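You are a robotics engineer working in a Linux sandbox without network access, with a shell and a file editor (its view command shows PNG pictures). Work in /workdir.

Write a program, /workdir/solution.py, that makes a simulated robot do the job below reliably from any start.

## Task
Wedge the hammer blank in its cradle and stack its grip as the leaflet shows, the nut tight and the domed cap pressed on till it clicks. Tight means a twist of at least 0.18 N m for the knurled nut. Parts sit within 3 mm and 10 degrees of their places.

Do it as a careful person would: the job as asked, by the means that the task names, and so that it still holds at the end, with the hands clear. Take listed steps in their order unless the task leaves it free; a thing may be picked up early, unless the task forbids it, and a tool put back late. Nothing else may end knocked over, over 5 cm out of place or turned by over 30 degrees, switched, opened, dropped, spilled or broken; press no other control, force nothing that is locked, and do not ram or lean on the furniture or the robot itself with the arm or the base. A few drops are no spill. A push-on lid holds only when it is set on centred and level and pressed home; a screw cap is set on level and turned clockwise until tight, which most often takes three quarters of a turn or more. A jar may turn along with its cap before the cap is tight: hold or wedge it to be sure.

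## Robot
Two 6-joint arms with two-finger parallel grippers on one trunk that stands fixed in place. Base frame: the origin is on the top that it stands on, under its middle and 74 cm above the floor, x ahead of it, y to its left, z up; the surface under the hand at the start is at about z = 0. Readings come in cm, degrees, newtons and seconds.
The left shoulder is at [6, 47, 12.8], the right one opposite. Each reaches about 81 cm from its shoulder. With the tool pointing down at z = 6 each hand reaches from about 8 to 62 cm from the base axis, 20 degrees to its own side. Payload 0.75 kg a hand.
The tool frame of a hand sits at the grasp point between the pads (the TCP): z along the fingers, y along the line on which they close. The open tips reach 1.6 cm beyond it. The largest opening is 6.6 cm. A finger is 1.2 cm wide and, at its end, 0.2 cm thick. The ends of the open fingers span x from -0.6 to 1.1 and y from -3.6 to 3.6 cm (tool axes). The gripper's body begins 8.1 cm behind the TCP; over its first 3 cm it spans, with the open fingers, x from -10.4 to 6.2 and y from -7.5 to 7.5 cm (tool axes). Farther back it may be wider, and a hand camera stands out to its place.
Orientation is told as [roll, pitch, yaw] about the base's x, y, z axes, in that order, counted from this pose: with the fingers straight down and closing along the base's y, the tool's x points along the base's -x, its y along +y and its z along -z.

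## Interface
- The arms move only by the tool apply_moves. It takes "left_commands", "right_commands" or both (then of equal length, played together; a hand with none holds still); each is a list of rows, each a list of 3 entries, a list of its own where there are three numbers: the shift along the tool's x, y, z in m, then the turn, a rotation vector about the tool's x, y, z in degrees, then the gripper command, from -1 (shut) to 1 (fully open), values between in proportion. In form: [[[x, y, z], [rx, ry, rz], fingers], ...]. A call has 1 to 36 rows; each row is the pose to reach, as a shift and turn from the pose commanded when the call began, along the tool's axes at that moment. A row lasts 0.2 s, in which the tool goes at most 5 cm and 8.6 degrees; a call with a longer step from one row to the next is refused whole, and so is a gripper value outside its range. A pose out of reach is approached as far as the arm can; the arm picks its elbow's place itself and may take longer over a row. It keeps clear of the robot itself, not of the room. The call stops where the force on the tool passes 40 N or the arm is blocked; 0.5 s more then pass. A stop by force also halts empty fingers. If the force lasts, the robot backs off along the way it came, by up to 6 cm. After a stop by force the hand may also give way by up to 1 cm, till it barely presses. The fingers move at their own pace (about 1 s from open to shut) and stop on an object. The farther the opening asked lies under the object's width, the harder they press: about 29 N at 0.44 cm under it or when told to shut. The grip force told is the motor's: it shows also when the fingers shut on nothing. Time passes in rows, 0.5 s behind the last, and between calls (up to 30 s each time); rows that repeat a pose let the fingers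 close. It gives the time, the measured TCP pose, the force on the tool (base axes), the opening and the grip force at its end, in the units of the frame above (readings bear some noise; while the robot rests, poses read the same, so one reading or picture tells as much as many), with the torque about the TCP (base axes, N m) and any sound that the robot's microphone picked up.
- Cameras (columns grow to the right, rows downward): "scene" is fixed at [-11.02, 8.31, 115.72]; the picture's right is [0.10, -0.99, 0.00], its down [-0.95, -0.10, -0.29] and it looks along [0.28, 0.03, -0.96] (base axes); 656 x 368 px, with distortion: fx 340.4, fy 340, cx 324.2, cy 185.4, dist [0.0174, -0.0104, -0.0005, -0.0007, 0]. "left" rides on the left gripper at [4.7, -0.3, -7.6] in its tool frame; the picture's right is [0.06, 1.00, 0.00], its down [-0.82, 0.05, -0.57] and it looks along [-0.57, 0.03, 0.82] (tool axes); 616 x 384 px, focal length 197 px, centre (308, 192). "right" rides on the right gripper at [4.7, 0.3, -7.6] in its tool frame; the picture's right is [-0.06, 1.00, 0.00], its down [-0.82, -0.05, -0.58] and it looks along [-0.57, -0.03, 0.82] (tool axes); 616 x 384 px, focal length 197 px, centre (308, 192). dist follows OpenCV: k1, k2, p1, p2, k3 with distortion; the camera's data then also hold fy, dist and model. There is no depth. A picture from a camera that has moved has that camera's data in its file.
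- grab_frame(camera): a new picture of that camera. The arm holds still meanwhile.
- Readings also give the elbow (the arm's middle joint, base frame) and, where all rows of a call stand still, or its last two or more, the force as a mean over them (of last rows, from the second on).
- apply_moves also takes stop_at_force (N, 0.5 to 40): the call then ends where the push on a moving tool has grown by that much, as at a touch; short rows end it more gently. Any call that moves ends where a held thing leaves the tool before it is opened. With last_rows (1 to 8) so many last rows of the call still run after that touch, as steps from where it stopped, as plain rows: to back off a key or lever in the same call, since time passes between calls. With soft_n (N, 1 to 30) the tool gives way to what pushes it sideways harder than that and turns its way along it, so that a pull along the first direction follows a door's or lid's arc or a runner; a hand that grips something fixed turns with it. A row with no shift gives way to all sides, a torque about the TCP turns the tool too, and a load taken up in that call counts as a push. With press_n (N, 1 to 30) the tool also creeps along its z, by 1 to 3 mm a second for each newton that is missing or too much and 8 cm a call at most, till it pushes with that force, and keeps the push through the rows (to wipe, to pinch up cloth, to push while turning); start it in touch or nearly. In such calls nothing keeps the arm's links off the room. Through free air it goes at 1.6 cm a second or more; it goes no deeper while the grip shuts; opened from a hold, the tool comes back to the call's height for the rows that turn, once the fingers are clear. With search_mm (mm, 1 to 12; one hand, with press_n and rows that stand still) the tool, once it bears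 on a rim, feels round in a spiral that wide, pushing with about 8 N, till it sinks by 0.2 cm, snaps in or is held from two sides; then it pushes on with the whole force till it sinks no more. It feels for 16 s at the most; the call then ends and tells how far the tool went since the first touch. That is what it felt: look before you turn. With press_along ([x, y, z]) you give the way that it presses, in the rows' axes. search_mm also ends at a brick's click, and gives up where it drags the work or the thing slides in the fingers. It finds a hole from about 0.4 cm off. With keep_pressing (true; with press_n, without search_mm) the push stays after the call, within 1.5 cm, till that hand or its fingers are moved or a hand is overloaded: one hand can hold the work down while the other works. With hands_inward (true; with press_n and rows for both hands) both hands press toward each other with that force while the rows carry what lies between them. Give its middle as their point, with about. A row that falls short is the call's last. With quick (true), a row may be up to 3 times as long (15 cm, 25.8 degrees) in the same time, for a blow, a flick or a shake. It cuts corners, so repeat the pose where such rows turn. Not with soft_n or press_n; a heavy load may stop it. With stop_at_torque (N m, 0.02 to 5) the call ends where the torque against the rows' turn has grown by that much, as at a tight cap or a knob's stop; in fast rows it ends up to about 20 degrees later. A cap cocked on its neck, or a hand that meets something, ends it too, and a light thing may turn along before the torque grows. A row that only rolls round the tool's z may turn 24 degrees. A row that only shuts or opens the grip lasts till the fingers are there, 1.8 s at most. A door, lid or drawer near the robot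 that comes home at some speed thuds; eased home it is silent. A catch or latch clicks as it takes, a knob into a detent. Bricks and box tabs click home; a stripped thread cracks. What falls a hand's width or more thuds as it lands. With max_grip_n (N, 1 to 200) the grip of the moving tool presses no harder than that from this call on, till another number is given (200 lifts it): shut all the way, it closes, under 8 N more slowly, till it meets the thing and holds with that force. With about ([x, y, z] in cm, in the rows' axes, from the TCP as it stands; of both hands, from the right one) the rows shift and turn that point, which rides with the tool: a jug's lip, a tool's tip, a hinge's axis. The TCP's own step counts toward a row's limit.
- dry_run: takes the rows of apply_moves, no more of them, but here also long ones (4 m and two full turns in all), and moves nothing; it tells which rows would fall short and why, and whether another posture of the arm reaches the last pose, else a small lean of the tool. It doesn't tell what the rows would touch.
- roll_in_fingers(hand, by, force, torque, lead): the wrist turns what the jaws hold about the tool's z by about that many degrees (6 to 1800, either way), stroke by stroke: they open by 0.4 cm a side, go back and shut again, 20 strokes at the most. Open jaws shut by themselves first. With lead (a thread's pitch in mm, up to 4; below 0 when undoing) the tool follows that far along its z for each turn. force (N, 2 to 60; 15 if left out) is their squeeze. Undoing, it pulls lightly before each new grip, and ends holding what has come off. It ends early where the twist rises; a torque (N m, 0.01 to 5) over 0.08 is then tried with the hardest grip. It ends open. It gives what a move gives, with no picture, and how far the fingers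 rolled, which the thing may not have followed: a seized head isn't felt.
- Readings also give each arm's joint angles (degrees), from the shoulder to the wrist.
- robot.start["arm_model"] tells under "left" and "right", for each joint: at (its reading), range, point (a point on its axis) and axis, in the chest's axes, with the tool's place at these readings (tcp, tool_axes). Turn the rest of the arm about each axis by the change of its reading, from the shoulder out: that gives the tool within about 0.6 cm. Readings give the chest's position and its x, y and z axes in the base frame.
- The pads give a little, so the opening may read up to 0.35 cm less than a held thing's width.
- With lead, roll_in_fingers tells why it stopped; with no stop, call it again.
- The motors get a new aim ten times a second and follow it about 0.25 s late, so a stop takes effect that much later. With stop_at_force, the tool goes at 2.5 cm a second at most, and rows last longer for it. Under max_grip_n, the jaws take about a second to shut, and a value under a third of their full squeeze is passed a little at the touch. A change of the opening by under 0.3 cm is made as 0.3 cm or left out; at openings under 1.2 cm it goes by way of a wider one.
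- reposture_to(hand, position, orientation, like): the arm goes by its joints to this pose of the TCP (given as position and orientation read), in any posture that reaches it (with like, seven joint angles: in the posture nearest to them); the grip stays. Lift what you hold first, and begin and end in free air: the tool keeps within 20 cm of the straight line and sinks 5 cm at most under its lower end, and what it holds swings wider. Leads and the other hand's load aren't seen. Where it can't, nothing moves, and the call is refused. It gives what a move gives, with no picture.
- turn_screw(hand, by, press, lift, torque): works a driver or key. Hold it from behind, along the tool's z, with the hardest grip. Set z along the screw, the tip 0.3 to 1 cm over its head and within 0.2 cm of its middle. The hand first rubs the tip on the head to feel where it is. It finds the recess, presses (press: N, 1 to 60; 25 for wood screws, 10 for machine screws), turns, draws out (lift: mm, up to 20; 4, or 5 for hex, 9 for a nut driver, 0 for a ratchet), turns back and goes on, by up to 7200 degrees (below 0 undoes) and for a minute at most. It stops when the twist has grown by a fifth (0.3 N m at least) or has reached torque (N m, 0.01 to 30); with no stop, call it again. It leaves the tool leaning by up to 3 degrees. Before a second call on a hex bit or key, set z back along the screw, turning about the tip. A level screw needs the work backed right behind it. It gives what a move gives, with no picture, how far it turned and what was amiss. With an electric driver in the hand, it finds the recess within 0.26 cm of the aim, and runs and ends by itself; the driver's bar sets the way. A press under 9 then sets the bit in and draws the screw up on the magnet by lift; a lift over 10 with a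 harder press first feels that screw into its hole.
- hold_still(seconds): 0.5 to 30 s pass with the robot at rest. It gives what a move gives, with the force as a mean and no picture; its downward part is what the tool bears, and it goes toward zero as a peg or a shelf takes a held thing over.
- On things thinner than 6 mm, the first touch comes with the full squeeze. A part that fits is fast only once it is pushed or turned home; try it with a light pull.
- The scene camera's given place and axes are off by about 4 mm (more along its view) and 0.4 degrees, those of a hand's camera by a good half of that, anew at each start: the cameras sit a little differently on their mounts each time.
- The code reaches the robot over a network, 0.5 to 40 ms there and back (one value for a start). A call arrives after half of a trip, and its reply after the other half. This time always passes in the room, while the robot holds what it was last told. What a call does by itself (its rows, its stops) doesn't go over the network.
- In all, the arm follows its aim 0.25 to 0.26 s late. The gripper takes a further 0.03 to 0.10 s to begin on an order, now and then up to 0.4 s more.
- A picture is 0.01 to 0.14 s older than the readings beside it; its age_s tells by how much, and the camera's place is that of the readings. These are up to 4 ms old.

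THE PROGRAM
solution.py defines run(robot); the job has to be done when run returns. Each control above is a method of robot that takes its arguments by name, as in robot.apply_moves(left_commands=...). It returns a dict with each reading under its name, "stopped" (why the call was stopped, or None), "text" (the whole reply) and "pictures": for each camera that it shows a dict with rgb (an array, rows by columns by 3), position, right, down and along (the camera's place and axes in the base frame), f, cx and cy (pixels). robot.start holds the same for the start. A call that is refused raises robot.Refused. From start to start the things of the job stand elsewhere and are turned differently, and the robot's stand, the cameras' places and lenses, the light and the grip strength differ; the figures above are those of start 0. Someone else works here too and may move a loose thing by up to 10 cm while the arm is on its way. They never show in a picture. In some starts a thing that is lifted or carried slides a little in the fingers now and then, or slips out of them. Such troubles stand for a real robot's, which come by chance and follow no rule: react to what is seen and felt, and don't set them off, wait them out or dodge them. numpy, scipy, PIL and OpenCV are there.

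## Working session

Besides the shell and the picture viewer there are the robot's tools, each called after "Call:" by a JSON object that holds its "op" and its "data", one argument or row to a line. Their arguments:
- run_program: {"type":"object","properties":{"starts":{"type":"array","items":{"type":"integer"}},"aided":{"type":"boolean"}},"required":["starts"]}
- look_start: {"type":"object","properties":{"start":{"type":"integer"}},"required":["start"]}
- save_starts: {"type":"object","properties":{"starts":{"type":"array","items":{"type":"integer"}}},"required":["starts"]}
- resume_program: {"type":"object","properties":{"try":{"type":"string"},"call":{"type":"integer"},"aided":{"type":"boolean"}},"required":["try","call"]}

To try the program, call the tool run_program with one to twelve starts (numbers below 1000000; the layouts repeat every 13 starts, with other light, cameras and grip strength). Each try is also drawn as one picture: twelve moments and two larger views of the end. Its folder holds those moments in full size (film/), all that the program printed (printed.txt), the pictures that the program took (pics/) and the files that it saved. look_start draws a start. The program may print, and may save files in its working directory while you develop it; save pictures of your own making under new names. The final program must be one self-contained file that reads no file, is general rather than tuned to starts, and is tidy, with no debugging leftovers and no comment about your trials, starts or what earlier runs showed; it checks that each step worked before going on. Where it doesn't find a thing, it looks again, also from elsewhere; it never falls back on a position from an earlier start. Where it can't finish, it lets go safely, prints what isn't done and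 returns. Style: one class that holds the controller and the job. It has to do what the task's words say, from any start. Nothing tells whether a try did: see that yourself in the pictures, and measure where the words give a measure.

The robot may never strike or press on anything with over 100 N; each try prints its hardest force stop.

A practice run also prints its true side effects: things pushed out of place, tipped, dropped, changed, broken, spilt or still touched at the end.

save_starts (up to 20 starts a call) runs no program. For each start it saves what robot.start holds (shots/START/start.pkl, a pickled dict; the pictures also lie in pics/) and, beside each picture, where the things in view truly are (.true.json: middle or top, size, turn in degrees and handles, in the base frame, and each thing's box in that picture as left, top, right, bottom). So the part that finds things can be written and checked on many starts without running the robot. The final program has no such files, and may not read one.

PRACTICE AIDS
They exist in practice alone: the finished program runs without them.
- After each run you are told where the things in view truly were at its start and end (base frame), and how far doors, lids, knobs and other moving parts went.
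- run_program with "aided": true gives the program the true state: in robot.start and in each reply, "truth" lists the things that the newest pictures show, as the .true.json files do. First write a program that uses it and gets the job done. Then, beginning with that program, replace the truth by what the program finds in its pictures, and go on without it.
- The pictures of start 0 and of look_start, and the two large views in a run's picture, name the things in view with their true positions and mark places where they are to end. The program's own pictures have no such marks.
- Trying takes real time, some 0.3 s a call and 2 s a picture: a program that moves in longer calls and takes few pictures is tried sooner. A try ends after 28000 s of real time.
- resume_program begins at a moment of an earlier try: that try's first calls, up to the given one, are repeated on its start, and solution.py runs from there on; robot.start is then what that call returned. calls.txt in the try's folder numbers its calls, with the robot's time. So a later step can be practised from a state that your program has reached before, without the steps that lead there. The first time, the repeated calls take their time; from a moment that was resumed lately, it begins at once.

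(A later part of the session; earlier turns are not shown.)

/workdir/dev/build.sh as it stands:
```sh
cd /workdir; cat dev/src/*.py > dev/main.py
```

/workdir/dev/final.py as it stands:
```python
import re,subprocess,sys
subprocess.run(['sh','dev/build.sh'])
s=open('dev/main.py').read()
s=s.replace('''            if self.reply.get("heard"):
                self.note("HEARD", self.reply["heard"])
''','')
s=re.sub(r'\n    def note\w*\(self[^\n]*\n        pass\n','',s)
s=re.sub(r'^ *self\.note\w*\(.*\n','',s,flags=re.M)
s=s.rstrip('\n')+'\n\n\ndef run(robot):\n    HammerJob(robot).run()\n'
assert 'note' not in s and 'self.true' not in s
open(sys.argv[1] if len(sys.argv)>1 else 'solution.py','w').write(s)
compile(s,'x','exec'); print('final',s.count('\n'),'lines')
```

```bash
cd /workdir && python dev/final.py tmp/final_view.py && wc -l tmp/final_view.py && sed -n 1,420p tmp/final_view.py
```

```text
final 2016 lines
2016 tmp/final_view.py
"""Wedge the hammer blank in its cradle, stack its grip, tighten the nut and press the cap on.

Lengths are in cm and angles in radians unless said otherwise; poses are 4 x 4 matrices.
Every picture refines one Kalman filter that holds the errors of both arms and the poses of the things.
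"""
import re
from collections import Counter
from functools import cache, partial
from heapq import merge
from itertools import product
from types import SimpleNamespace

import cv2
import numpy as np
from scipy.optimize import linear_sum_assignment
from scipy.sparse.csgraph import dijkstra
from scipy.spatial.transform import Rotation

DEG = np.pi / 180
HANDS = ("left", "right")
SIDE = {"left": 1, "right": -1}


# ---------------------------------------------------------------- poses

def pose(place=(0, 0, 0), turn=None, yaw=0.0):
    T = np.eye(4)
    T[:3, :3] = about_z(yaw) if turn is None else turn
    T[:3, 3] = place
    return T


def about_z(angle):
    c, s, o = np.cos(angle), np.sin(angle), np.zeros(np.shape(angle))
    return np.stack([c, -s, o, s, c, o, o, o, o + 1], -1).reshape(o.shape + (3, 3))


def about_y(angle):
    c, s, o = np.cos(angle), np.sin(angle), np.zeros(np.shape(angle))
    return np.stack([c, o, s, o, o + 1, o, -s, o, c], -1).reshape(o.shape + (3, 3))


def inverse(T):
    return pose(-T[:3, :3].T @ T[:3, 3], T[:3, :3].T)


def apply(T, points):
    """Points carried by a pose, or by each of a stack of poses."""
    return np.asarray(points) @ np.swapaxes(T[..., :3, :3], -1, -2) + (T[:3, 3] if T.ndim == 2 else T[:, None, :3, 3])


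def nudge(x):
    """The pose of a shift and a rotation vector."""
    return pose(x[:3], cv2.Rodrigues(np.array(x[3:], float))[0])


def offset(A, B):
    """The shift and rotation vector that lead from pose A to pose B, in the axes of A."""
    T = inverse(A) @ B
    return np.r_[T[:3, 3], Rotation.from_matrix(T[:3, :3]).as_rotvec()]


def carried_over(T):
    """The matrix that turns a small nudge of a frame into that of a pose which rides with it."""
    back = T[:3, :3].T
    return np.block([[back, back @ np.cross(T[:3, 3], np.eye(3))], [np.zeros((3, 3)), back]])


def shifted(T, shift):
    return pose(T[:3, 3] + shift, T[:3, :3])


def raised(T, height):
    return shifted(T, (0, 0, height))


def backed(T, distance):
    """A tool pose drawn back along its fingers."""
    return T @ pose((0, 0, -distance))


def between(A, B, share):
    step = offset(A, B)
    return A @ nudge(step * share)


def heading(T):
    return np.arctan2(T[1, 0], T[0, 0])


def aim(place, yaw, tilt=0.0):
    """A tool pose: fingers down and tilted toward yaw, the camera behind them (degrees)."""
    return pose(place, about_z(yaw * DEG) @ about_y(np.pi - tilt * DEG))


# ---------------------------------------------------------------- arms

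SHOULDER = {hand: np.array([6, 47 * SIDE[hand], 12.8]) for hand in HANDS}
UPPER_ARM, ELBOW_CRANK, FOREARM, WRIST_TO_TCP = 30.0, 5.95, 30.0, 20.0
LOWEST, HIGHEST = np.array([[-150, -70, 24, -160, 12, -168], [150, 66, 159, 160, 120, 168]]) * DEG
SAG = np.array([0, -0.63, -0.55, 0, 0, 0]) * DEG                    # how far a joint's aim leads it at rest,
PLAY = np.array([0.32, 0.37, 0.55, 0.19, 0.18, 0.41]) * DEG         # and how much farther before it moves


def joint_slack(joints):
    """How far each joint is from the nearer end of its range."""
    return np.minimum(joints - LOWEST, HIGHEST - joints)


def cramp(slack):
    """How awkward a posture is whose joints have so much slack."""
    return (np.clip(1 - slack / (20 * DEG), 0, None) ** 2).sum(-1)


def forward(hand, joints):
    """Tool pose and the corners of the arm (crank, elbow, wrist) for one posture or a stack of them."""
    q = np.moveaxis(np.asarray(joints), -1, 0)
    R = about_z(q[0]) @ about_y(q[1])
    crank = SHOULDER[hand] + UPPER_ARM * R[..., 2]
    elbow = crank + ELBOW_CRANK * R[..., 0]
    R = R @ about_y(q[2])
    wrist = elbow + FOREARM * R[..., 2]
    R = R @ about_z(q[3]) @ about_y(q[4]) @ about_z(q[5])
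    T = np.zeros(R.shape[:-2] + (4, 4))
    T[..., :3, :3], T[..., :3, 3], T[..., 3, 3] = R, wrist + WRIST_TO_TCP * R[..., 2], 1
    return T, (crank, elbow, wrist)


def backward(hand, T):
    """The elbow-up posture that reaches a tool pose; a pose out of reach gives a straight elbow."""
    x, y, z = T[:3, 3] - WRIST_TO_TCP * T[:3, 2] - SHOULDER[hand]
    upper, crank = np.hypot(UPPER_ARM, ELBOW_CRANK), np.arctan2(ELBOW_CRANK, UPPER_ARM)
    bend = np.arccos(np.clip((x * x + y * y + z * z - upper ** 2 - FOREARM ** 2) / (2 * upper * FOREARM), -1, 1))
    waist = np.arctan2(y, x)
    shoulder = np.arctan2(np.hypot(x, y), z) - np.arctan2(FOREARM * np.sin(bend), upper + FOREARM * np.cos(bend)) - crank
    M = (about_z(waist) @ about_y(shoulder + bend + crank)).T @ T[:3, :3]
    return np.array([waist, shoulder, bend + crank, np.arctan2(M[1, 2], M[0, 2]),
                     np.arccos(np.clip(M[2, 2], -1, 1)), np.arctan2(M[2, 1], -M[2, 0])])


# ---------------------------------------------------------------- shapes

def box(x0, x1, y0, y1, z):
    return np.array([[x1, y0, z], [x1, y1, z], [x0, y1, z], [x0, y0, z]], float)


def rectangle(length, width, z):
    return box(-length / 2, length / 2, -width / 2, width / 2, z)


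def bevelled(length, width, bevel, z):
    a, b = length / 2, width / 2
    half = np.array([[a, bevel - b], [a, b - bevel], [a - bevel, b], [bevel - a, b]])
    return np.c_[np.r_[half, -half], np.full(8, z)]


def oval(length, width, z, corners=32):
    t = np.arange(corners) * 2 * np.pi / corners
    return np.c_[length / 2 * np.cos(t), width / 2 * np.sin(t), np.full(corners, z)]


def solid(low, high, smooth=False, hide=""):
    """The convex body between two outlines.

    An edge is its two ends, the normals of its two faces, and whether it shows only as a silhouette;
    hide names the edges that never show: those of the low or the high outline, or the side ones.
    """
    low2, high2 = np.roll(low, -1, 0), np.roll(high, -1, 0)
    end = np.cross(low[1] - low[0], low[2] - low[1])
    normals = np.r_[np.cross(low2 + high2 - low - high, high + high2 - low - low2), [end, end]]
    on_face, corners = np.r_[low, low[:1], high[:1]], np.r_[low, high]
    normals *= (np.sign(((on_face - corners.mean(0)) * normals).sum(1)) / np.linalg.norm(normals, axis=1))[:, None]
    sides, zero = normals[:-2], np.zeros((len(low), 1))
    edges = {"low": np.c_[low, low2, sides, zero + normals[-2], zero],
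             "high": np.c_[high, high2, sides, zero + normals[-1], zero],
             "side": np.c_[low, high, sides, np.roll(sides, 1, 0), zero + smooth]}
    return SimpleNamespace(normals=normals, depths=(normals * on_face).sum(1), corners=corners,
                           frame=np.concatenate(list(edges.values())),
                           edges=[rows for name, rows in edges.items() if name not in hide])


def along_edges(edges, counts):
    """Evenly spread points on edges, and the direction of the edge at each."""
    index = np.repeat(np.arange(len(edges)), counts)
    share = (np.arange(len(index)) - np.repeat(np.cumsum(counts) - counts, counts) + 0.5) / counts[index]
    step = edges[index, 3:6] - edges[index, :3]
    return edges[index, :3] + step * share[:, None], step


def shape(*solids, lines=(), spacing=0.6):
    """A thing made of convex bodies, with lines on its level faces and a cloud of points for clearance checks."""
    edges = [rows for part in solids for rows in part.edges]
    edges += [np.c_[line[:-1], line[1:], np.tile([0, 0, 1, 0, 0, 1, 0], (len(line) - 1, 1))] for line in lines]
    frame = np.concatenate([part.frame for part in solids])
    counts = np.floor(np.linalg.norm(frame[:, 3:6] - frame[:, :3], axis=1) / spacing).astype(int)
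    corners = np.concatenate([part.corners for part in solids])
    cloud = np.r_[corners, along_edges(frame, counts)[0]]
    cloud = cloud[np.sort(np.unique(np.round(cloud / spacing * 1.3), axis=0, return_index=True)[1])]
    middle = (corners.min(0) + corners.max(0)) / 2
    return SimpleNamespace(solids=solids, edges=np.concatenate(edges), corners=corners, cloud=cloud, middle=middle,
                           size=np.ptp(corners, axis=0), radius=np.linalg.norm(corners - middle, axis=1).max())


def loop(outline):
    return np.r_[outline, outline[:1]]


def disc(kind, z=0.0, hide=""):
    length, width, height = RINGS[kind]
    return solid(oval(length, width, z), oval(length, width, z + height), True, hide)


def ring(kind):
    return shape(disc(kind), lines=[loop(rectangle(1.2, 0.7, RINGS[kind][2]))])


def stack_height(stack):
    """The height on the blank of the top of a stack of rings."""
    return SHOULDER_Z + sum(RINGS[kind][2] for kind in stack)


def head_section(x, side):
    return bevelled(side, side, 0.4, x)[:, ::-1] + (0, 0, 1.3)


def card(width):
    """A standing card, with its origin in the middle of its front foot and x toward its back."""
    return shape(solid(box(0, 19.3, -width / 2, width / 2, 0), box(9.5, 9.8, -width / 2, width / 2, 26.5)), spacing=1.2)


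def cradle():
    """The bolted block, with its origin under the pocket and y toward the wedge's notch."""
    top = RIM_Z
    pocket = [(4.33, -1.38), (4.33, 1.38), (1.88, 1.38), (1.88, 2.95), (-1.88, 2.95), (-1.88, 1.38), (-4.33, 1.38), (-4.33, -1.38)]
    tab = np.array([[6.18, -1.22, 0.1], [8.43, -1.22, 0.1], [8.43, 1.22, 0.1], [6.18, 1.22, 0.1]])
    strap = solid(rectangle(16.86, 2.44, 0), rectangle(16.86, 2.44, 0.1), hide="low high side")
    return shape(solid(box(-6.18, 6.18, -2.97, 4.58, 0), box(-6.18, 6.18, -2.97, 4.58, top)), strap,
                 lines=[loop(np.c_[pocket, np.full(8, top)]), tab, tab * [-1, 1, 1]])


def blank(stack=()):
    """The blank as it stands on its head, with some rings on its tang."""
    rings = [disc(kind, stack_height(stack[:k]), "low" * (k > 0) + "high" * (kind in stack[k + 1:k + 2])) for k, kind in enumerate(stack)]
    return shape(solid(head_section(-4, 2.6), head_section(4, 2.6), hide="low high"), *rings,
                 *(solid(head_section(4 * end, 2.6), head_section(4.25 * end, 2.2), hide="low") for end in (-1, 1)),
                 solid(rectangle(2.15, 1.38, 2.6), rectangle(1.68, 1.25, 4.05), hide="high"),
                 solid(rectangle(1.68, 1.25, 4.05), rectangle(2.0, 1.25, SHOULDER_Z), hide="low"),
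                 solid(bevelled(1.1, 0.6, 0.1, SHOULDER_Z), bevelled(1.1, 0.6, 0.1, TANG_Z), True, hide="high"),
                 solid(bevelled(1.1, 0.6, 0.1, TANG_Z), bevelled(0.6, 0.6, 0.15, TANG_Z + 0.5), True, hide="low high"),
                 solid(oval(0.6, 0.6, TANG_Z + 0.5, 12), oval(0.6, 0.6, STUD_Z - 0.2, 12), True, hide="low high"),
                 solid(oval(0.6, 0.6, STUD_Z - 0.2, 12), oval(0.4, 0.4, STUD_Z, 12), True, hide="low"))


FLOOR_Z, RIM_Z, NOTCH_Y = 0.8, 2.77, 2.12            # in the cradle: the pocket's floor and rim, the middle of the wedge
SHOULDER_Z, TANG_Z, STUD_Z = 5.5, 15.8, 18.85        # on the blank: the grip's seat, the flat tang's end, the stud's tip
RINGS = {"guard": (4.0, 3.0, 0.8), "horn": (3.2, 2.6, 1.0), "fiber": (3.2, 2.6, 0.8), "leather": (3.45, 2.73, 1.1),
         "bone": (3.6, 2.95, 1.2), "pommel": (4.0, 3.2, 1.0), "nut": (2.55, 2.55, 1.2)}
SHAPES = {
    "cradle": cradle(),
    "blank": blank(),
    "leaflet": card(42),
    "chart": card(20),
    "wedge": shape(solid(rectangle(3.6, 1.4, 0.3), rectangle(3.6, 1.6, 4.6), hide="low"),
                   solid(rectangle(3.3, 1.1, 0), rectangle(3.6, 1.4, 0.3), hide="high side")),
    "wedge ends": shape(solid(rectangle(3.3, 1.1, 0), rectangle(3.5, 1.3, 0.2), True, hide="low high"),
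                        solid(rectangle(3.6, 1.6, 4.35), rectangle(3.6, 1.6, 4.55), True, hide="low high")),
    **{kind: ring(kind) for kind in RINGS},
    "nut": shape(solid(oval(2.56, 2.56, 0.05), oval(2.56, 2.56, 1.15), True), lines=[loop(oval(0.68, 0.68, 1.2, 16))]),
    "cap": shape(solid(oval(1.6, 1.6, 0, 20), oval(1.6, 1.6, 1.0, 20), True, hide="high"),
                 solid(oval(1.6, 1.6, 1.0, 20), oval(0.68, 0.68, 1.6, 20), True, hide="low")),
}
GRIP = ("guard", "horn", "fiber", "leather", "leather", "bone", "leather", "leather", "fiber", "horn", "pommel")
SMALL_PARTS = ("wedge", *GRIP, "nut", "cap")
KINDS = tuple(dict.fromkeys(SMALL_PARTS))
ROUND = ("nut", "cap")
CARDS = ("leaflet", "chart")

# The robot's own fixed parts: the camera post between the arms and the foot of each arm.
STAND = [solid(oval(10.6, 10.6, 0, 12), oval(10.6, 10.6, 6.3, 12)), solid(oval(6.8, 6.8, 6.3, 12), oval(6.8, 6.8, 10.8, 12)),
         solid(oval(4.8, 4.8, 10, 8) - (0.5, 0, 0), oval(4.8, 4.8, 30, 8) - (6.9, 0, 0)),
         *(solid(oval(20.4, 20.4, 0, 12) + (*place[:2], 0), oval(20.4, 20.4, 2.5, 12) + (*place[:2], 0)) for place in SHOULDER.values())]

OPEN = 6.6
PAD = np.array([0.3, 0, 1.1])           # the middle of the pads' last centimetre, in the tool frame


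def fingers(opening):
    """The two fingers in the tool frame."""
    def section(side, x0, x1, y0, y1, z):
        return box(x0, x1, *sorted(side * (opening / 2 + np.array([y0, y1]))), z)
    parts = []
    for side in (-1, 1):
        parts += [solid(section(side, -0.15, 0.85, 0, 0.23, 1.6), section(side, -2.7, 2.3, 0.4, 2.9, -5.6)),
                  solid(section(side, 1.0, 2.5, 0.4, 2.3, -4.2), section(side, -2.2, 3.1, 0.4, 2.7, -5.1)),
                  solid(section(side, -2.5, 3.1, 0.4, 2.7, -5.1), section(side, -2.5, 3.1, 0.4, 2.7, -8.1))]
    return parts


def open_jaws():
    """The straight edges that a hand's camera sees of its open fingers, in the tool frame."""
    ends = np.array([[(-0.33, 0.04, 1.03), (-2.62, 0.68, -5.25)], [(0.83, 0.23, 1.56), (1.85, 2.43, -3.53)],
                     [(-0.06, 0.75, -5.59), (-1.57, 0.73, -5.6)], [(0, 0, 1.6), (0.75, 0, 1.6)]]) + (0, OPEN / 2, 0)
    edges = np.c_[np.r_[ends, ends * (1, -1, 1)].reshape(8, 6), np.tile([0, 0, -1, 0, 0, -1, 0], (8, 1))]
    return SimpleNamespace(solids=(), edges=edges, middle=np.zeros(3), size=np.full(3, 12.0), radius=0)


def block(x0, x1, half, z0, z1):
    return solid(box(x0, x1, -half, half, z0), box(x0, x1, -half, half, z1))


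# The gripper behind its fingers: the rail, the housing, the camera and the motor.
BODY = shape(block(-2.5, 3.1, 7.5, -8.1, -11), block(-10.4, 0, 2.3, -8.5, -12.5), block(0, 6.2, 1.5, -7.4, -10.5),
             block(-3.5, 3.5, 3.5, -10.5, -17), spacing=1.3)
FINGER = shape(*fingers(0)[3:], spacing=0.7)
SHAPES["jaws"] = open_jaws()


def depth_in(parts, points):
    """How far points lie outside the nearest of some convex bodies; below zero inside."""
    return np.min([(points @ part.normals.T - part.depths).max(-1) for part in parts], axis=0)


def from_post(points):
    """How far points lie from the camera post."""
    x, y, z = np.moveaxis(points, -1, 0)
    return np.min([np.maximum(np.hypot(x, y) - 5.1, z - 6.3), np.maximum(np.hypot(x, y) - 3.1, z - 10.5),
                   np.hypot(x + 0.5 + np.clip(z - 10, 0, 40) * 0.32, y) - 2.2], axis=0)


def from_own_arm(hand, postures, points):
    """How far points that ride with the tool lie from what the robot keeps them off by its readings: post, base and upper arm."""
    T, (crank, _, _) = forward(hand, postures)
    points = apply(T, points)
    around, upper = points - SHOULDER[hand], (crank - SHOULDER[hand])[:, None] / UPPER_ARM
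    radius, z = np.hypot(around[..., 0], around[..., 1]), points[..., 2]
    along = np.clip((around * upper).sum(2, keepdims=True), 0, UPPER_ARM)
    return np.min([from_post(points), np.maximum(radius - 11.6, abs(z - 6) - 3), np.maximum(radius - 6.5, z - 16),
                   np.linalg.norm(around - along * upper, axis=2) - 4.8], axis=0)


def hidden(parts, eye, points, grow=-0.03):
    """Whether convex bodies stand between an eye and each of the points."""
    out = np.zeros(len(points), bool)
    for part in parts:
        near = points @ part.normals.T - part.depths - grow
        far = eye @ part.normals.T - part.depths - grow
        cross = near / np.where(near == far, 1e-9, near - far)
        enters = np.where((near > 0) & (far <= 0), cross, 0).max(1)
        leaves = np.where((near <= 0) & (far > 0), cross, 1).min(1)
        out |= (enters < leaves) & ~((near > 0) & (far > 0)).any(1)
    return out


# ---------------------------------------------------------------- grasps

DROP_Z = STUD_Z - 7.8                   # as low as the gripper's body lets it bring a ring; it slides the rest
THREAD, PITCH = 0.6, 0.1                # how far the nut runs on its thread, and how far in a turn
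STROKE = 155                            # how far the wrist rolls to either side, in degrees
LEAN = 0.5                              # how far the tip of the seated blank may seem off its place
PROUD = 0.3                             # how far the seated wedge may seem above its place
DRAG = 7                                # how far a part is drawn out of a tight corner
PEEK = np.array([1.8, 0, 0])            # how far beyond the stud a thing waits, so that the camera sees both


def release(kind):
    """How much wider than a thing the fingers open to let it go; there is little room beside the wedge."""
    return 0.4 if kind == "wedge" else 0.7


def flipped(kind, T):
    """A part's pose turned end for end."""
    return T @ pose((0, 0, SHAPES[kind].size[2]), about_y(np.pi))


def same_poses(kind, T):
    """The poses that cannot be told from this one."""
    poses = [T @ pose(yaw=yaw * DEG) for yaw in range(0, 360, 15 if kind in ROUND else 180)]
    if kind in RINGS and T[2, 2] < 0.7:
        poses += [flipped(kind, same) for same in poses]
    return poses


def to_origin(kind, T):
    """The shift that brings a part in some pose to rest on the bench over the origin; for the blank, its head."""
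    centre = (0, 0, 1.3) if kind == "blank" else SHAPES[kind].middle
    return pose(-np.r_[apply(T, centre)[:2], apply(T, SHAPES[kind].corners)[:, 2].min()])


def falls(kind):
    """The poses in which a part may come to rest at the origin after a fall: on a side, or propped on another part."""
    sides = {"wedge": ((88.7, 0), (0, 90)), "blank": ((93, 0),)}.get(kind, ((90, 0),))
    poses = [nudge(np.r_[0, 0, 0, side, 0] * DEG) for side in sides]
    return [to_origin(kind, T) @ T for T in poses] + [pose((0, 0, 0.8))] * (kind in RINGS)


def upright(T):
    """Whether a pose stands on the bench the right way up."""
    return T[2, 2] > 0.999 and abs(T[2, 3]) < 0.1


def aloft(kind, T):
    """Whether a small part is up on the cradle or the blank."""
    return apply(T, SHAPES[kind].middle)[2] > RIM_Z


@cache
def grasps(kind, use="fit"):
    """Ways to hold a thing, as tool poses in its frame: to "fit" it, to "stand" it on the bench,
    to "shift" it as it has fallen, or to "right" the blank in its cradle."""
    size, ways, loose = SHAPES[kind].size, [], use == "stand"

    def add(x, z, yaw, tilt, width, strain, rise):
        ways.append(SimpleNamespace(pose=aim((x, 0, z), yaw, tilt) @ pose(-PAD * (kind != "nut", 1, 1)), width=width,
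                                    opening=width + 1.6, release=width + release(kind), strain=strain, rise=rise))

    if use == "shift":
        holds = {"blank": [(0, 3.6, 90, 1.85)], "wedge": [(0, 2.6, 90, 3.6), (0.9, 2.6, 0, 1.5)], "cap": [(0, 0.55, 0, 1.6)]}
        for (x, z, yaw, width), side, lean in product(holds.get(kind, []), (-1, 1), (-30, -15, 0, 15, 30)):
            add(-x * side, z, yaw, side * 90 + lean, width, abs(lean) / 50, 4)
    elif use == "right":
```

```bash
cd /workdir && grep -n "0.225" -B32 -A40 tmp/final_view.py
```

```text
1869-        self.loosen(self.the("blank"), doubt(0.04, 0.04, 0.02, 0.1, 0.1, 0.3))
1870-        self.loosen(nut, doubt(0.04, 0.04, 0.1, 0.1, 0.1, 1))
1871-        if not self.check(hand, nut)[1]:
1872-            raise Setback("the nut is not on the stud")
1873-        seat = self.seat("nut")
1874-        height = np.clip(nut.pose[2, 3] - seat[2, 3], 0, THREAD)
1875-        self.settle(hand, aim((*nut.pose[:2, 3], seat[2, 3] + height + 1.72), heading(self.tool(hand)) / DEG + 180),
1876-                    (0.1, 0.12, 0.12), tries=3)
1877-        self.set_jaws(hand, 0)
1878-        if abs(self.opening(hand) - 2.55) > 0.25:
1879-            raise Setback("the fingers did not close on the nut")
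1880-        return height
1881-
1882-    def turn_nut(self, hand, angle, stride, twist):
1883-        """Turn the gripped nut on and open the fingers, above it if it has slipped out; True if it withstood the twist."""
1884-        withstood = not self.roll(hand, angle, stride, stop_at_torque=twist)
1885-        if self.opening(hand) < 2:
1886-            self.slide(hand, raised(self.tool(hand), 3))
1887-        self.set_jaws(hand, 3.5)
1888-        return withstood
1889-
1890-    def tighten(self, hand, nut):
1891-        """Run the nut down in long strokes; then tighten it in short ones, so that it cannot roll out of the pads."""
1892-        for _ in range(16):
1893-            height = self.grip_nut(hand, nut, -STROKE)
1894-            if not self.turn_nut(hand, STROKE, 22, 0.1):
1895-                nut.pose = raised(nut.pose, -PITCH * STROKE / 180)
1896-            elif height < 0.3:
1897-                break
1898-        else:
1899-            raise Setback("the nut does not run down")
1900-        stops = 0
1901:        for twist in np.linspace(0.225, 0.19, 28):
1902-            self.grip_nut(hand, nut, -12)
1903-            stops += self.turn_nut(hand, 12, 5, twist)
1904-            if stops == 2:
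1905-                break
1906-        self.slide(hand, raised(self.tool(hand), 3.5))
1907-        if not stops:
1908-            raise Setback("the nut does not get tight")
1909-
1910-    def press(self, hand, cap):
1911-        """Press the cap home with the shut fingertips."""
1912-        def tips_at(height):
1913-            top = raised(cap.pose, SHAPES["cap"].size[2] + 0.5 + height)
1914-            return aim(top[:3, 3], heading(self.tool(hand)) / DEG + 180) @ pose(-PAD)
1915-
1916-        self.slide(hand, tips_at(1.5))
1917-        self.confirm(hand, cap)
1918-        self.set_jaws(hand, 0)
1919-        self.settle(hand, tips_at(0.4), (0.1, 0.08, 0.2))
1920-        for depth in (1.5, 2.3, 3):
1921-            self.slide(hand, tips_at(-depth), stride=0.5, free=False)
1922-            if self.clicked:
1923-                break
1924-        self.slide(hand, tips_at(0), tips_at(1.5), free=False)
1925-        self.set_jaws(hand, 3.5)
1926-        if not self.clicked:
1927-            raise Setback("the cap does not click")
1928-
1929-    def confirm(self, hand, thing):
1930-        """See that a placed thing sits where it belongs."""
1931-        found = self.check(hand, thing)[1]
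1932-        miss = offset(self.seat(thing.kind), thing.pose)[:3]
1933-        astray = miss[2] > PROUD if thing.kind == "wedge" else self.off_axis(thing.pose[:3, 3]) > LEAN
1934-        if not found or np.linalg.norm(miss) > 0.6 or astray:
1935-            raise Setback(f"the {thing.kind} is not in its place")
1936-
1937-    # ------------------------------------------------------------ the whole job
1938-
1939-    def bring(self, thing):
1940-        """Carry a part to its place, by way of the bench where no one grasp suits both ends."""
1941-        for _ in range(4):
```

```bash
cd /workdir && sed -n 420,800p tmp/final_view.py
```

```text
    elif use == "right":
        for yaw in range(0, 360, 30):
            add(0, STUD_Z - 0.05, yaw, 0, 1.6, 0, 3.5)
    elif kind == "blank":
        for tilt in (-15, 0, 15, 30):
            add(0, 13.8, 0, tilt, 0.58, abs(tilt) / 40, 6.5)
        for tilt in (-60, -55, -50) * loose:
            add(0, 4.1, 90, tilt, 1.8, 1.5, 4)
    elif kind == "wedge":
        for tilt in (-55, -50, -45, -40, -30, -15, 0, 15, 30, 40, 45, 50, 55, 60):
            add(0, 3.7, 90, tilt, 3.6, abs(tilt) / 150, 4)
            for x in (0, 1.2, 1.5):
                add(-x * np.sign(tilt), 3.7, 0, tilt, 1.56, 0.6 + abs(tilt) / 150 + x / 10, 4)
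    else:
        tilts = (-45, -35, -25, -12, 0, 12, 25, 35, 45, 55) if loose else {"nut": (0,), "cap": (0, 10, 20)}.get(kind, (-20, -10, 0, 10, 20, 30))
        for tilt, yaw in product(tilts, range(-75, 91, 15) if loose and kind not in ROUND else (0,)):
            z = 0.15 + 0.5 * np.cos(tilt * DEG) + 0.5 * abs(np.sin(tilt * DEG))
            width = np.hypot(size[0] * np.sin(yaw * DEG), size[1] * np.cos(yaw * DEG))
            skew = (size[0] ** 2 - size[1] ** 2) * abs(np.sin(2 * yaw * DEG)) / (4 * width)    # of the contacts; more squeezes an oval out
            if skew < 0.35:
                add(0, z, yaw, tilt, width, abs(tilt - (0 if kind in ROUND else 12)) / 50 + min(abs(yaw), 120 - abs(yaw)) / 100, 3.5)
    return ways


def hooks(ring):
    """Ways to set a corner of the shut fingertips on top of a ring's middle, as tool poses in its frame."""
    ways, (_, width, height) = [], ring.model.size
    top = apply(ring.pose, ring.model.middle) + (0, 0, min(width, height / max(abs(ring.pose[2, 2]), 0.1)) / 2)
    for yaw, tilt, roll in product(range(0, 360, 15), (15, 30, 45), range(0, 360, 45)):
        T = aim((0, 0, 0), yaw, tilt) @ pose(yaw=roll * DEG)
        tip = apply(T, box(-0.15, 0.85, -0.2, 0.2, 1.6))
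        lowest = tip[tip[:, 2] < tip[:, 2].min() + 0.01].mean(0)
        ways.append(SimpleNamespace(pose=inverse(ring.pose) @ shifted(T, top - lowest), opening=0, strain=abs(tilt - 25) / 50, rise=3.5))
    return ways


# ---------------------------------------------------------------- pictures

CELL, MAP_CORNER, MAP_SHAPE = 0.15, np.array([-12.0, -60.0]), (400, 800)     # the bench seen from above: rows x, columns y
MAP_X, MAP_Y = np.indices(MAP_SHAPE, np.float32) * CELL + MAP_CORNER.astype(np.float32)[:, None, None]
ON_BENCH = (MAP_X > -6.5) & (MAP_X < 47) & (abs(MAP_Y) < np.where(MAP_X > 14, 55, np.where(MAP_X > -2, 44, 40)))

# The tones of each part against those of the bare bench, and the tones that glare gives to any part.
TONES = {"wedge": (0.73, 0.38, 0.25), "guard": (1.0, 0.9, 0.2), "horn": (0.25, 0, -0.55), "fiber": (1.38, 0.04, -0.25),
         "leather": (0.96, 0.43, -0.07), "bone": (0.38, 0.1, 0.8), "pommel": (0.3, 0, 0.55), "nut": (1.0, 0.9, 0.2), "cap": (0.23, 0, 0)}
GLARE, TONE_DOUBT = np.array([0.12, -0.05, 0.25]), np.array([0.12, 0.08, 0.22])
LEAST_MERIT = 4.0                       # of edges and tones together, for a spot to count as a part


def project(lens, points):
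    return points[..., :2] / np.maximum(points[..., 2:], 0.3) * lens[0] + lens[1:]


def pixels(image, where):
    """The image's values at an array of (column, row) places."""
    where = where.astype(np.float32)
    return cv2.remap(image, where[..., 0], where[..., 1], cv2.INTER_LINEAR, borderMode=cv2.BORDER_REPLICATE)


def outline_points(model, seen, lens, step=3.0):
    """Points on the edges of a model that a camera sees, every few pixels, and the edges' directions."""
    eye, edges = inverse(seen)[:3, 3], model.edges
    first, second = (((eye - edges[:, :3]) * edges[:, k:k + 3]).sum(1) for k in (6, 9))
    shows = np.where(edges[:, 12] > 0, first * second < 0, (first > 0) | (second > 0))
    length = np.linalg.norm(project(lens, apply(seen, edges[:, :3])) - project(lens, apply(seen, edges[:, 3:6])), axis=1)
    points, directions = along_edges(edges, np.where(shows, np.clip(np.round(length / step), 1, 60), 0).astype(int))
    free = ~hidden(model.solids, eye, points) & (apply(seen, points)[:, 2] > 2)
    return points[free], directions[free]


def edge_lines(seen, lens, points, directions):
    """Where edge points lie in the picture, their normals, and how a nudge of the model moves them along these."""
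    inside = apply(seen, points)
    where = project(lens, inside)
    tangent = project(lens, inside + 1e-3 * directions @ seen[:3, :3].T) - where
    normal = tangent[:, ::-1] * [1, -1] / (np.linalg.norm(tangent, axis=1, keepdims=True) + 1e-12)
    slope = np.c_[normal, -(normal * inside[:, :2]).sum(1) / inside[:, 2]] * lens[0] / inside[:, 2:] @ seen[:3, :3]
    return where, normal, np.c_[slope, np.cross(points, slope)]


def edge_profiles(view, where, normal, reach):
    """Edge strength along each normal at half-pixel steps; 1 stands for a plain edge."""
    steps = np.arange(-reach - 1, reach + 1.01, 0.5)
    line = where[:, None] + normal[:, None] * steps[:, None]
    tangent = (normal[:, ::-1] * [1, -1])[:, None]
    colour = sum(pixels(view.image, line + k * tangent) for k in (-1.2, 0, 1.2)) / 3
    light = np.linalg.norm(colour[:, 1:-1], axis=2).mean(1, keepdims=True)
    plain = 0.5 + 1.5 * view.grain + 0.02 * np.maximum(light - 1.4 * view.black, 0)
    return steps[1:-1], np.linalg.norm(colour[:, 2:] - colour[:, :-2], axis=2) / plain


def nearest_edges(view, where, normal, reach):
    """The distance to the likeliest edge along each normal, and its strength."""
    steps, strength = edge_profiles(view, where, normal, reach)
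    peak = (strength[:, 1:-1] >= strength[:, :-2]) & (strength[:, 1:-1] > strength[:, 2:])
    merit = np.sqrt(strength[:, 1:-1]) * peak * np.exp(-0.5 * (steps[1:-1] / (0.8 * reach)) ** 2)
    k, i = merit.argmax(1) + 1, np.arange(len(where))
    a, b, c = strength[i, k - 1], strength[i, k], strength[i, k + 1]
    found = merit.max(1) > 0
    return found * (steps[k] + 0.25 * (a - c) / np.minimum(a - 2 * b + c, -1e-6)), found * b


def agreement(gap, strength):
    """The share of edge points that lie on a plain edge."""
    return (np.clip(strength - 0.4, 0, 1) * np.exp(-0.5 * (gap / 0.7) ** 2)).sum() / max(len(gap), 1)


def ends_agreement(view, seen):
    """How well the wedge's chamfered foot and square top suit the picture."""
    where, normal, _ = edge_lines(seen, view.lens, *outline_points(SHAPES["wedge ends"], seen, view.lens, 0.7))
    return agreement(*nearest_edges(view, where, normal, 3)) if len(where) else 0


def grain(image):
    """The usual step in colour from one pixel to the next."""
    return np.median(np.linalg.norm(np.diff(cv2.blur(image, (1, 3)), axis=1), axis=2))


def tones(view, where):
    """Red against cyan, green against blue and lightness, on log scales: shadows change only the last."""
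    r, g, b = np.moveaxis(np.log(np.maximum(pixels(view.image, where) - 0.8 * view.black + 5, 4)), 2, 0)
    return np.dstack([r - (g + b) / 2, g - b, (r + g + b) / 3])


def tone_merit(kind, tone):
    """How well a tone suits a kind of part, under any amount of glare: 0 at best."""
    glare = np.linspace(0, 1, 11)
    miss = (tone - TONES[kind] - np.outer(glare, GLARE - TONES[kind])) / TONE_DOUBT
    return -1.3 * np.log1p(((miss ** 2).sum(1) + glare * (1 if kind in ("guard", "nut", "bone", "pommel") else 8 * glare)).min())


def spottiness(marks, size):
    """How much a map bulges in its flattest direction, at some size; edges and lines give nothing."""
    scale = size / CELL
    smooth = cv2.GaussianBlur(marks.astype(np.float32), (0, 0), scale)
    xx, yy, xy = (cv2.Sobel(smooth, -1, a, b) / 4 * scale ** 2 for a, b in ((2, 0), (0, 2), (1, 1)))
    return -(xx + yy) / 2 - np.hypot((xx - yy) / 2, xy) - 0.5 * scale * np.hypot(*np.gradient(smooth))


def level(T):
    """The nearest pose that stands upright on the bench."""
    return pose((*T[:2, 3], 0), yaw=heading(T))


def best_of(guesses):
    """Of some guesses that begin with their merit, the one with the highest."""
    return max(guesses, key=lambda guess: guess[0])


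def best_rectangle(inside, outside, length, width, allowed, yaws, back=np.inf):
    """How well and at which pose a rectangle best covers one map, with a rim on another that runs so far back."""
    shrink, rim = 2, 1.2
    inside, outside, allowed = (cv2.resize(m.astype(np.float32), None, fx=1 / shrink, fy=1 / shrink,
                                           interpolation=cv2.INTER_AREA) for m in (inside, outside, allowed))
    half = int(np.hypot(length / 2 + rim, width / 2 + rim) / CELL / shrink) + 1
    x, y = np.mgrid[-half:half + 1, -half:half + 1] * CELL * shrink
    best = (-np.inf, None)
    for yaw in yaws:
        along = x * np.cos(yaw) + y * np.sin(yaw)
        out = np.maximum(abs(along) - length / 2, abs(y * np.cos(yaw) - x * np.sin(yaw)) - width / 2)
        merit = sum(cv2.filter2D(image, -1, (kernel / kernel.sum()).astype(np.float32), borderType=cv2.BORDER_CONSTANT)
                    for image, kernel in ((inside, out < 0), (outside, (out > 0.2) & (out < rim) & (along < back)))) / 2
        merit[allowed < 0.5] = -1
        cell = np.unravel_index(merit.argmax(), merit.shape)
        if merit[cell] > best[0]:
            best = (float(merit[cell]), pose((*(MAP_CORNER + (np.array(cell) * shrink + (shrink - 1) / 2) * CELL), 0), yaw=yaw))
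    return best


# ---------------------------------------------------------------- the job

# Expected errors of an arm's readings: joint zeros, the place of its base, the mount of its camera.
ARM_DOUBT = np.r_[np.array([0.5, 0.5, 0.6, 2.5, 2.5, 2.5]) * DEG, 0.5, 0.5, 0.3, np.full(3, 0.3 * DEG),
                  0.16, 0.16, 0.35, np.full(3, 0.22 * DEG)]
ARM_DRIFT = np.r_[np.array([0.02, 0.02, 0.03, 0.05, 0.05, 0.05]) * DEG, np.full(3, 0.015), np.zeros(9)]


def doubt(x, y, z, roll, pitch, yaw):
    """Standard deviations of a pose, from cm and degrees."""
    return np.array([x, y, z, roll * DEG, pitch * DEG, yaw * DEG])


def lying(shift, yaw):
    """The doubt of a thing that rests on the bench."""
    return doubt(shift, shift, 0.005, 0.05, 0.05, yaw)


def askew(shift, turn):
    """The doubt of a fallen thing."""
    return doubt(shift, shift, shift, turn, turn, turn)


SLIDE = doubt(0.5, 0.05, 0.5, 1, 8, 1)                  # how a thing may slide between the pads, in the tool frame
KNOCK = doubt(0.3, 0.3, 0.1, 1, 1, 3)                   # how a thing that is not held may be nudged
JAM = doubt(0.15, 0.1, 0.5, 1, 6, 1)                    # how the wedge may stick in its notch
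HOME = {hand: aim((27, 37 * SIDE[hand], 29), -15 * SIDE[hand]) for hand in HANDS}

# Two rounds of viewpoints over the bench for the left hand (x, y, z, yaw, tilt); the right hand mirrors them.
ROUNDS = (((17, 14, 27, -90, 0), (22, 14, 29, 0, 0), (14, 12, 26, -135, 0), (8, 20, 26, -90, -10), (18, 27, 28, -80, -15)),
          ((29, 20, 27, -135, 0), (28, 10, 26, -170, 0), (4, 20, 26, -150, -10), (27, 32, 28, -170, 10), (24, 26, 27, 45, 0)))
TOUCH = 25                                              # newtons that the joints' friction alone never shows
PATIENCE = 7                                            # setbacks in one step before the job is given up


class Thing:
    """A thing on the bench, in a hand or placed in the job; slot is where its pose stands in the filter."""

    def __init__(self, kind, T, slot=None):
        self.kind, self.model, self.pose, self.slot = kind, SHAPES[kind], T, slot
        self.holder, self.placed, self.rested, self.lay = None, False, False, T


class Setback(Exception):
    """A step did not work out."""


def eased(rows):
    """Shares of a way, row by row, that start and end gently and gain at most 1 / rows in a row."""
    count = int(np.ceil(rows + min(rows, 2))) or 1
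    steps = np.minimum(np.minimum(np.arange(count), np.arange(count)[::-1]) + 1, 3)
    return np.cumsum(steps) / steps.sum()


def shortest_way(nodes, leeway, wanted):
    """Indices of the shortest chain from node 0 to node 1 with enough leeway; only the links of promising chains are tested."""
    lengths = np.linalg.norm(nodes[:, None] - nodes, axis=2) + 8
    for _ in range(10 * len(nodes)):
        before = dijkstra(lengths, indices=0, return_predecessors=True)[1]
        if before[1] < 0:
            break
        way = [1]
        while way[0] != 0:
            way.insert(0, before[way[0]])
        blocked = next((link for link in zip(way, way[1:]) if leeway(*link) < wanted), None)
        if blocked is None:
            return way
        lengths[blocked] = np.inf
    return None


class HammerJob:
    def __init__(self, robot):
        self.robot = robot
        self.reply = robot.start
        self.random = np.random.default_rng(0)
        self.errors = {hand: np.zeros(18) for hand in HANDS}
        self.covariance = np.diag(np.tile(ARM_DOUBT ** 2, 2))
        self.mount = {hand: inverse(self.read_pose(hand)) @ self.told_camera(robot.start["pictures"][hand]) for hand in HANDS}
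        self.last_look = {hand: self.joints(hand) for hand in HANDS}
        self.calibrated = set()
        self.things = []
        self.jaws = {hand: OPEN for hand in HANDS}
        self.command, self.lead, self.came = {}, {}, {hand: [] for hand in HANDS}
        for hand in HANDS:
            self.guess_command(hand)
        self.todo, self.stack = ["blank", *SMALL_PARTS], ()
        self.tried, self.close_views, self.setbacks = [], [], 0
        self.threaded, self.clicked = False, False

    # ------------------------------------------------------------ where the hands truly are

    def read_pose(self, hand):
        turn = Rotation.from_euler("xyz", self.reply[hand + "_orientation"], degrees=True).as_matrix()
        return pose(self.reply[hand + "_position"], turn @ about_y(np.pi))

    @staticmethod
    def told_camera(picture):
        axes = np.c_[picture["right"], picture["down"], picture["along"]]
        return pose(picture["position"], Rotation.from_matrix(axes).as_matrix())

    def joints(self, hand):
        return backward(hand, self.read_pose(hand))

    def opening(self, hand):
        return self.reply[hand + "_grip_width"]

    @staticmethod
    def base_error(hand, errors):
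        return pose(SHOULDER[hand]) @ nudge(errors[6:12]) @ pose(-SHOULDER[hand])

    def tool(self, hand, joints=None, errors=None):
        """The true tool pose at these joint readings."""
        joints = self.joints(hand) if joints is None else joints
        errors = self.errors[hand] if errors is None else errors
        return self.base_error(hand, errors) @ forward(hand, joints + errors[:6])[0]

    def posture(self, hand, T):
        """The joint readings at which the tool truly has this pose."""
        return backward(hand, inverse(self.base_error(hand, self.errors[hand])) @ T) - self.errors[hand][:6]

    def camera_on_tool(self, hand, errors=None):
        return self.mount[hand] @ nudge((self.errors[hand] if errors is None else errors)[12:])

    def camera(self, view, errors=None):
        return self.tool(view.hand, view.joints, errors) @ self.camera_on_tool(view.hand, errors)

    # ------------------------------------------------------------ where the things are

    def add_thing(self, kind, T, spread):
        thing = Thing(kind, T, len(self.covariance))
        self.covariance = np.pad(self.covariance, (0, 6))
        self.things.append(thing)
        self.put(thing, T, spread)
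        return thing

    def forget(self, thing):
        self.things.remove(thing)
        for axis in (0, 1):
            self.covariance = np.delete(self.covariance, np.arange(6) + thing.slot, axis)
        for other in self.things:
            other.slot -= 6 * (other.slot > thing.slot)

    def put(self, thing, T, spread, holder=None):
        """Start afresh with a thing's pose: in the base frame, or in the tool frame of the hand that holds it."""
        thing.pose, thing.holder = T, holder
        own = slice(thing.slot, thing.slot + 6)
        self.covariance[own], self.covariance[:, own] = 0, 0
        self.loosen(thing, spread)

    def loosen(self, thing, spread):
        own = np.arange(thing.slot, thing.slot + 6)
        self.covariance[own, own] += spread ** 2

    def where(self, thing):
        return thing.pose if thing.holder is None else self.tool(thing.holder) @ thing.pose

    def the(self, kind):
        return next((thing for thing in self.things if thing.kind == kind), None)

    def seen_pose(self, view, thing, errors=None):
        """A thing's pose in the frame of a view's camera."""
        if thing.holder == view.hand:
            return inverse(self.camera_on_tool(view.hand, errors)) @ thing.pose
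        return inverse(self.camera(view, errors)) @ self.where(thing)

    def look(self, hand):
        picture = self.robot.grab_frame(camera=hand)["pictures"][hand]
        joints = backward(hand, self.told_camera(picture) @ inverse(self.mount[hand]))
        own = np.arange(18) + 18 * HANDS.index(hand)
        self.covariance[own, own] += ARM_DRIFT ** 2 * min(1, abs(joints - self.last_look[hand]).max() / (30 * DEG))
        self.last_look[hand] = joints
        image = cv2.GaussianBlur(np.ascontiguousarray(picture["rgb"], np.float32), (0, 0), 0.6)
        return SimpleNamespace(hand=hand, joints=joints, image=image, grain=grain(image), black=float(np.percentile(image[::4, ::4], 1)),
                               lens=np.array([picture["f"], picture["cx"] - 0.5, picture["cy"] - 0.5]), fingers=fingers(self.opening(hand)))

    def visible_edges(self, view, thing, seen):
        """Edge points of a thing that neither the fingers nor other things hide."""
        points, directions = outline_points(thing.model, seen, view.lens)
        inside = apply(seen, points)
        where = project(view.lens, inside)
        on_tool = self.camera_on_tool(view.hand)
        free = (where > 4).all(1) & (where < np.array(view.image.shape[1::-1]) - 5).all(1)
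        free &= ~hidden(view.fingers, on_tool[:3, 3], apply(on_tool, inside), 0.1)
        to_camera = inverse(self.camera(view))
        for other in self.things:
            other_seen = to_camera @ self.where(other)
            centre, rays = apply(other_seen, other.model.middle), inside / np.linalg.norm(inside, axis=1)[:, None]
            near = free & (np.linalg.norm(np.cross(rays, centre), axis=1) < other.model.radius)
            if other is not thing and near.any():
                to_other = inverse(other_seen)
                free[near] = ~hidden(other.model.solids, to_other[:3, 3], apply(to_other, inside[near]))
        return points[free], directions[free]

    def rough_fit(self, view, points, directions, seen, spread):
        """Of many nudges drawn from the spread, the one that lays the most edge points on edges."""
        where, normal, slopes = edge_lines(seen, view.lens, points, directions)
        reach = int(np.clip(3 * np.sqrt(((slopes @ spread) * slopes).sum(1).max()), 3, 30))
        steps, strength = edge_profiles(view, where, normal, reach)
        merit = np.tanh(strength / 2.5)
        root, best, index = np.linalg.cholesky(spread), np.zeros(6), np.arange(len(points))
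        for scale in (1.3, 0.6, 0.3, 0.15):
            draws = best + np.r_[np.zeros((1, 6)), scale * self.random.standard_normal((500, 6))]
            column = np.clip(np.round((draws @ root.T @ slopes.T - steps[0]) * 2).astype(int), 0, len(steps) - 1)
            best = draws[(merit[index, column].mean(1) - 0.004 * (draws ** 2).sum(1)).argmax()]
        return root @ best

    def fit(self, view, thing, expected, spread):
        """Lay a thing's edges on the picture's, starting from a pose and its covariance."""
        seen, weight = expected, np.linalg.inv(spread)
        for stage, reach in enumerate((0, 4, 3, 2, 2)):
            if stage in (0, 1, 3):
```

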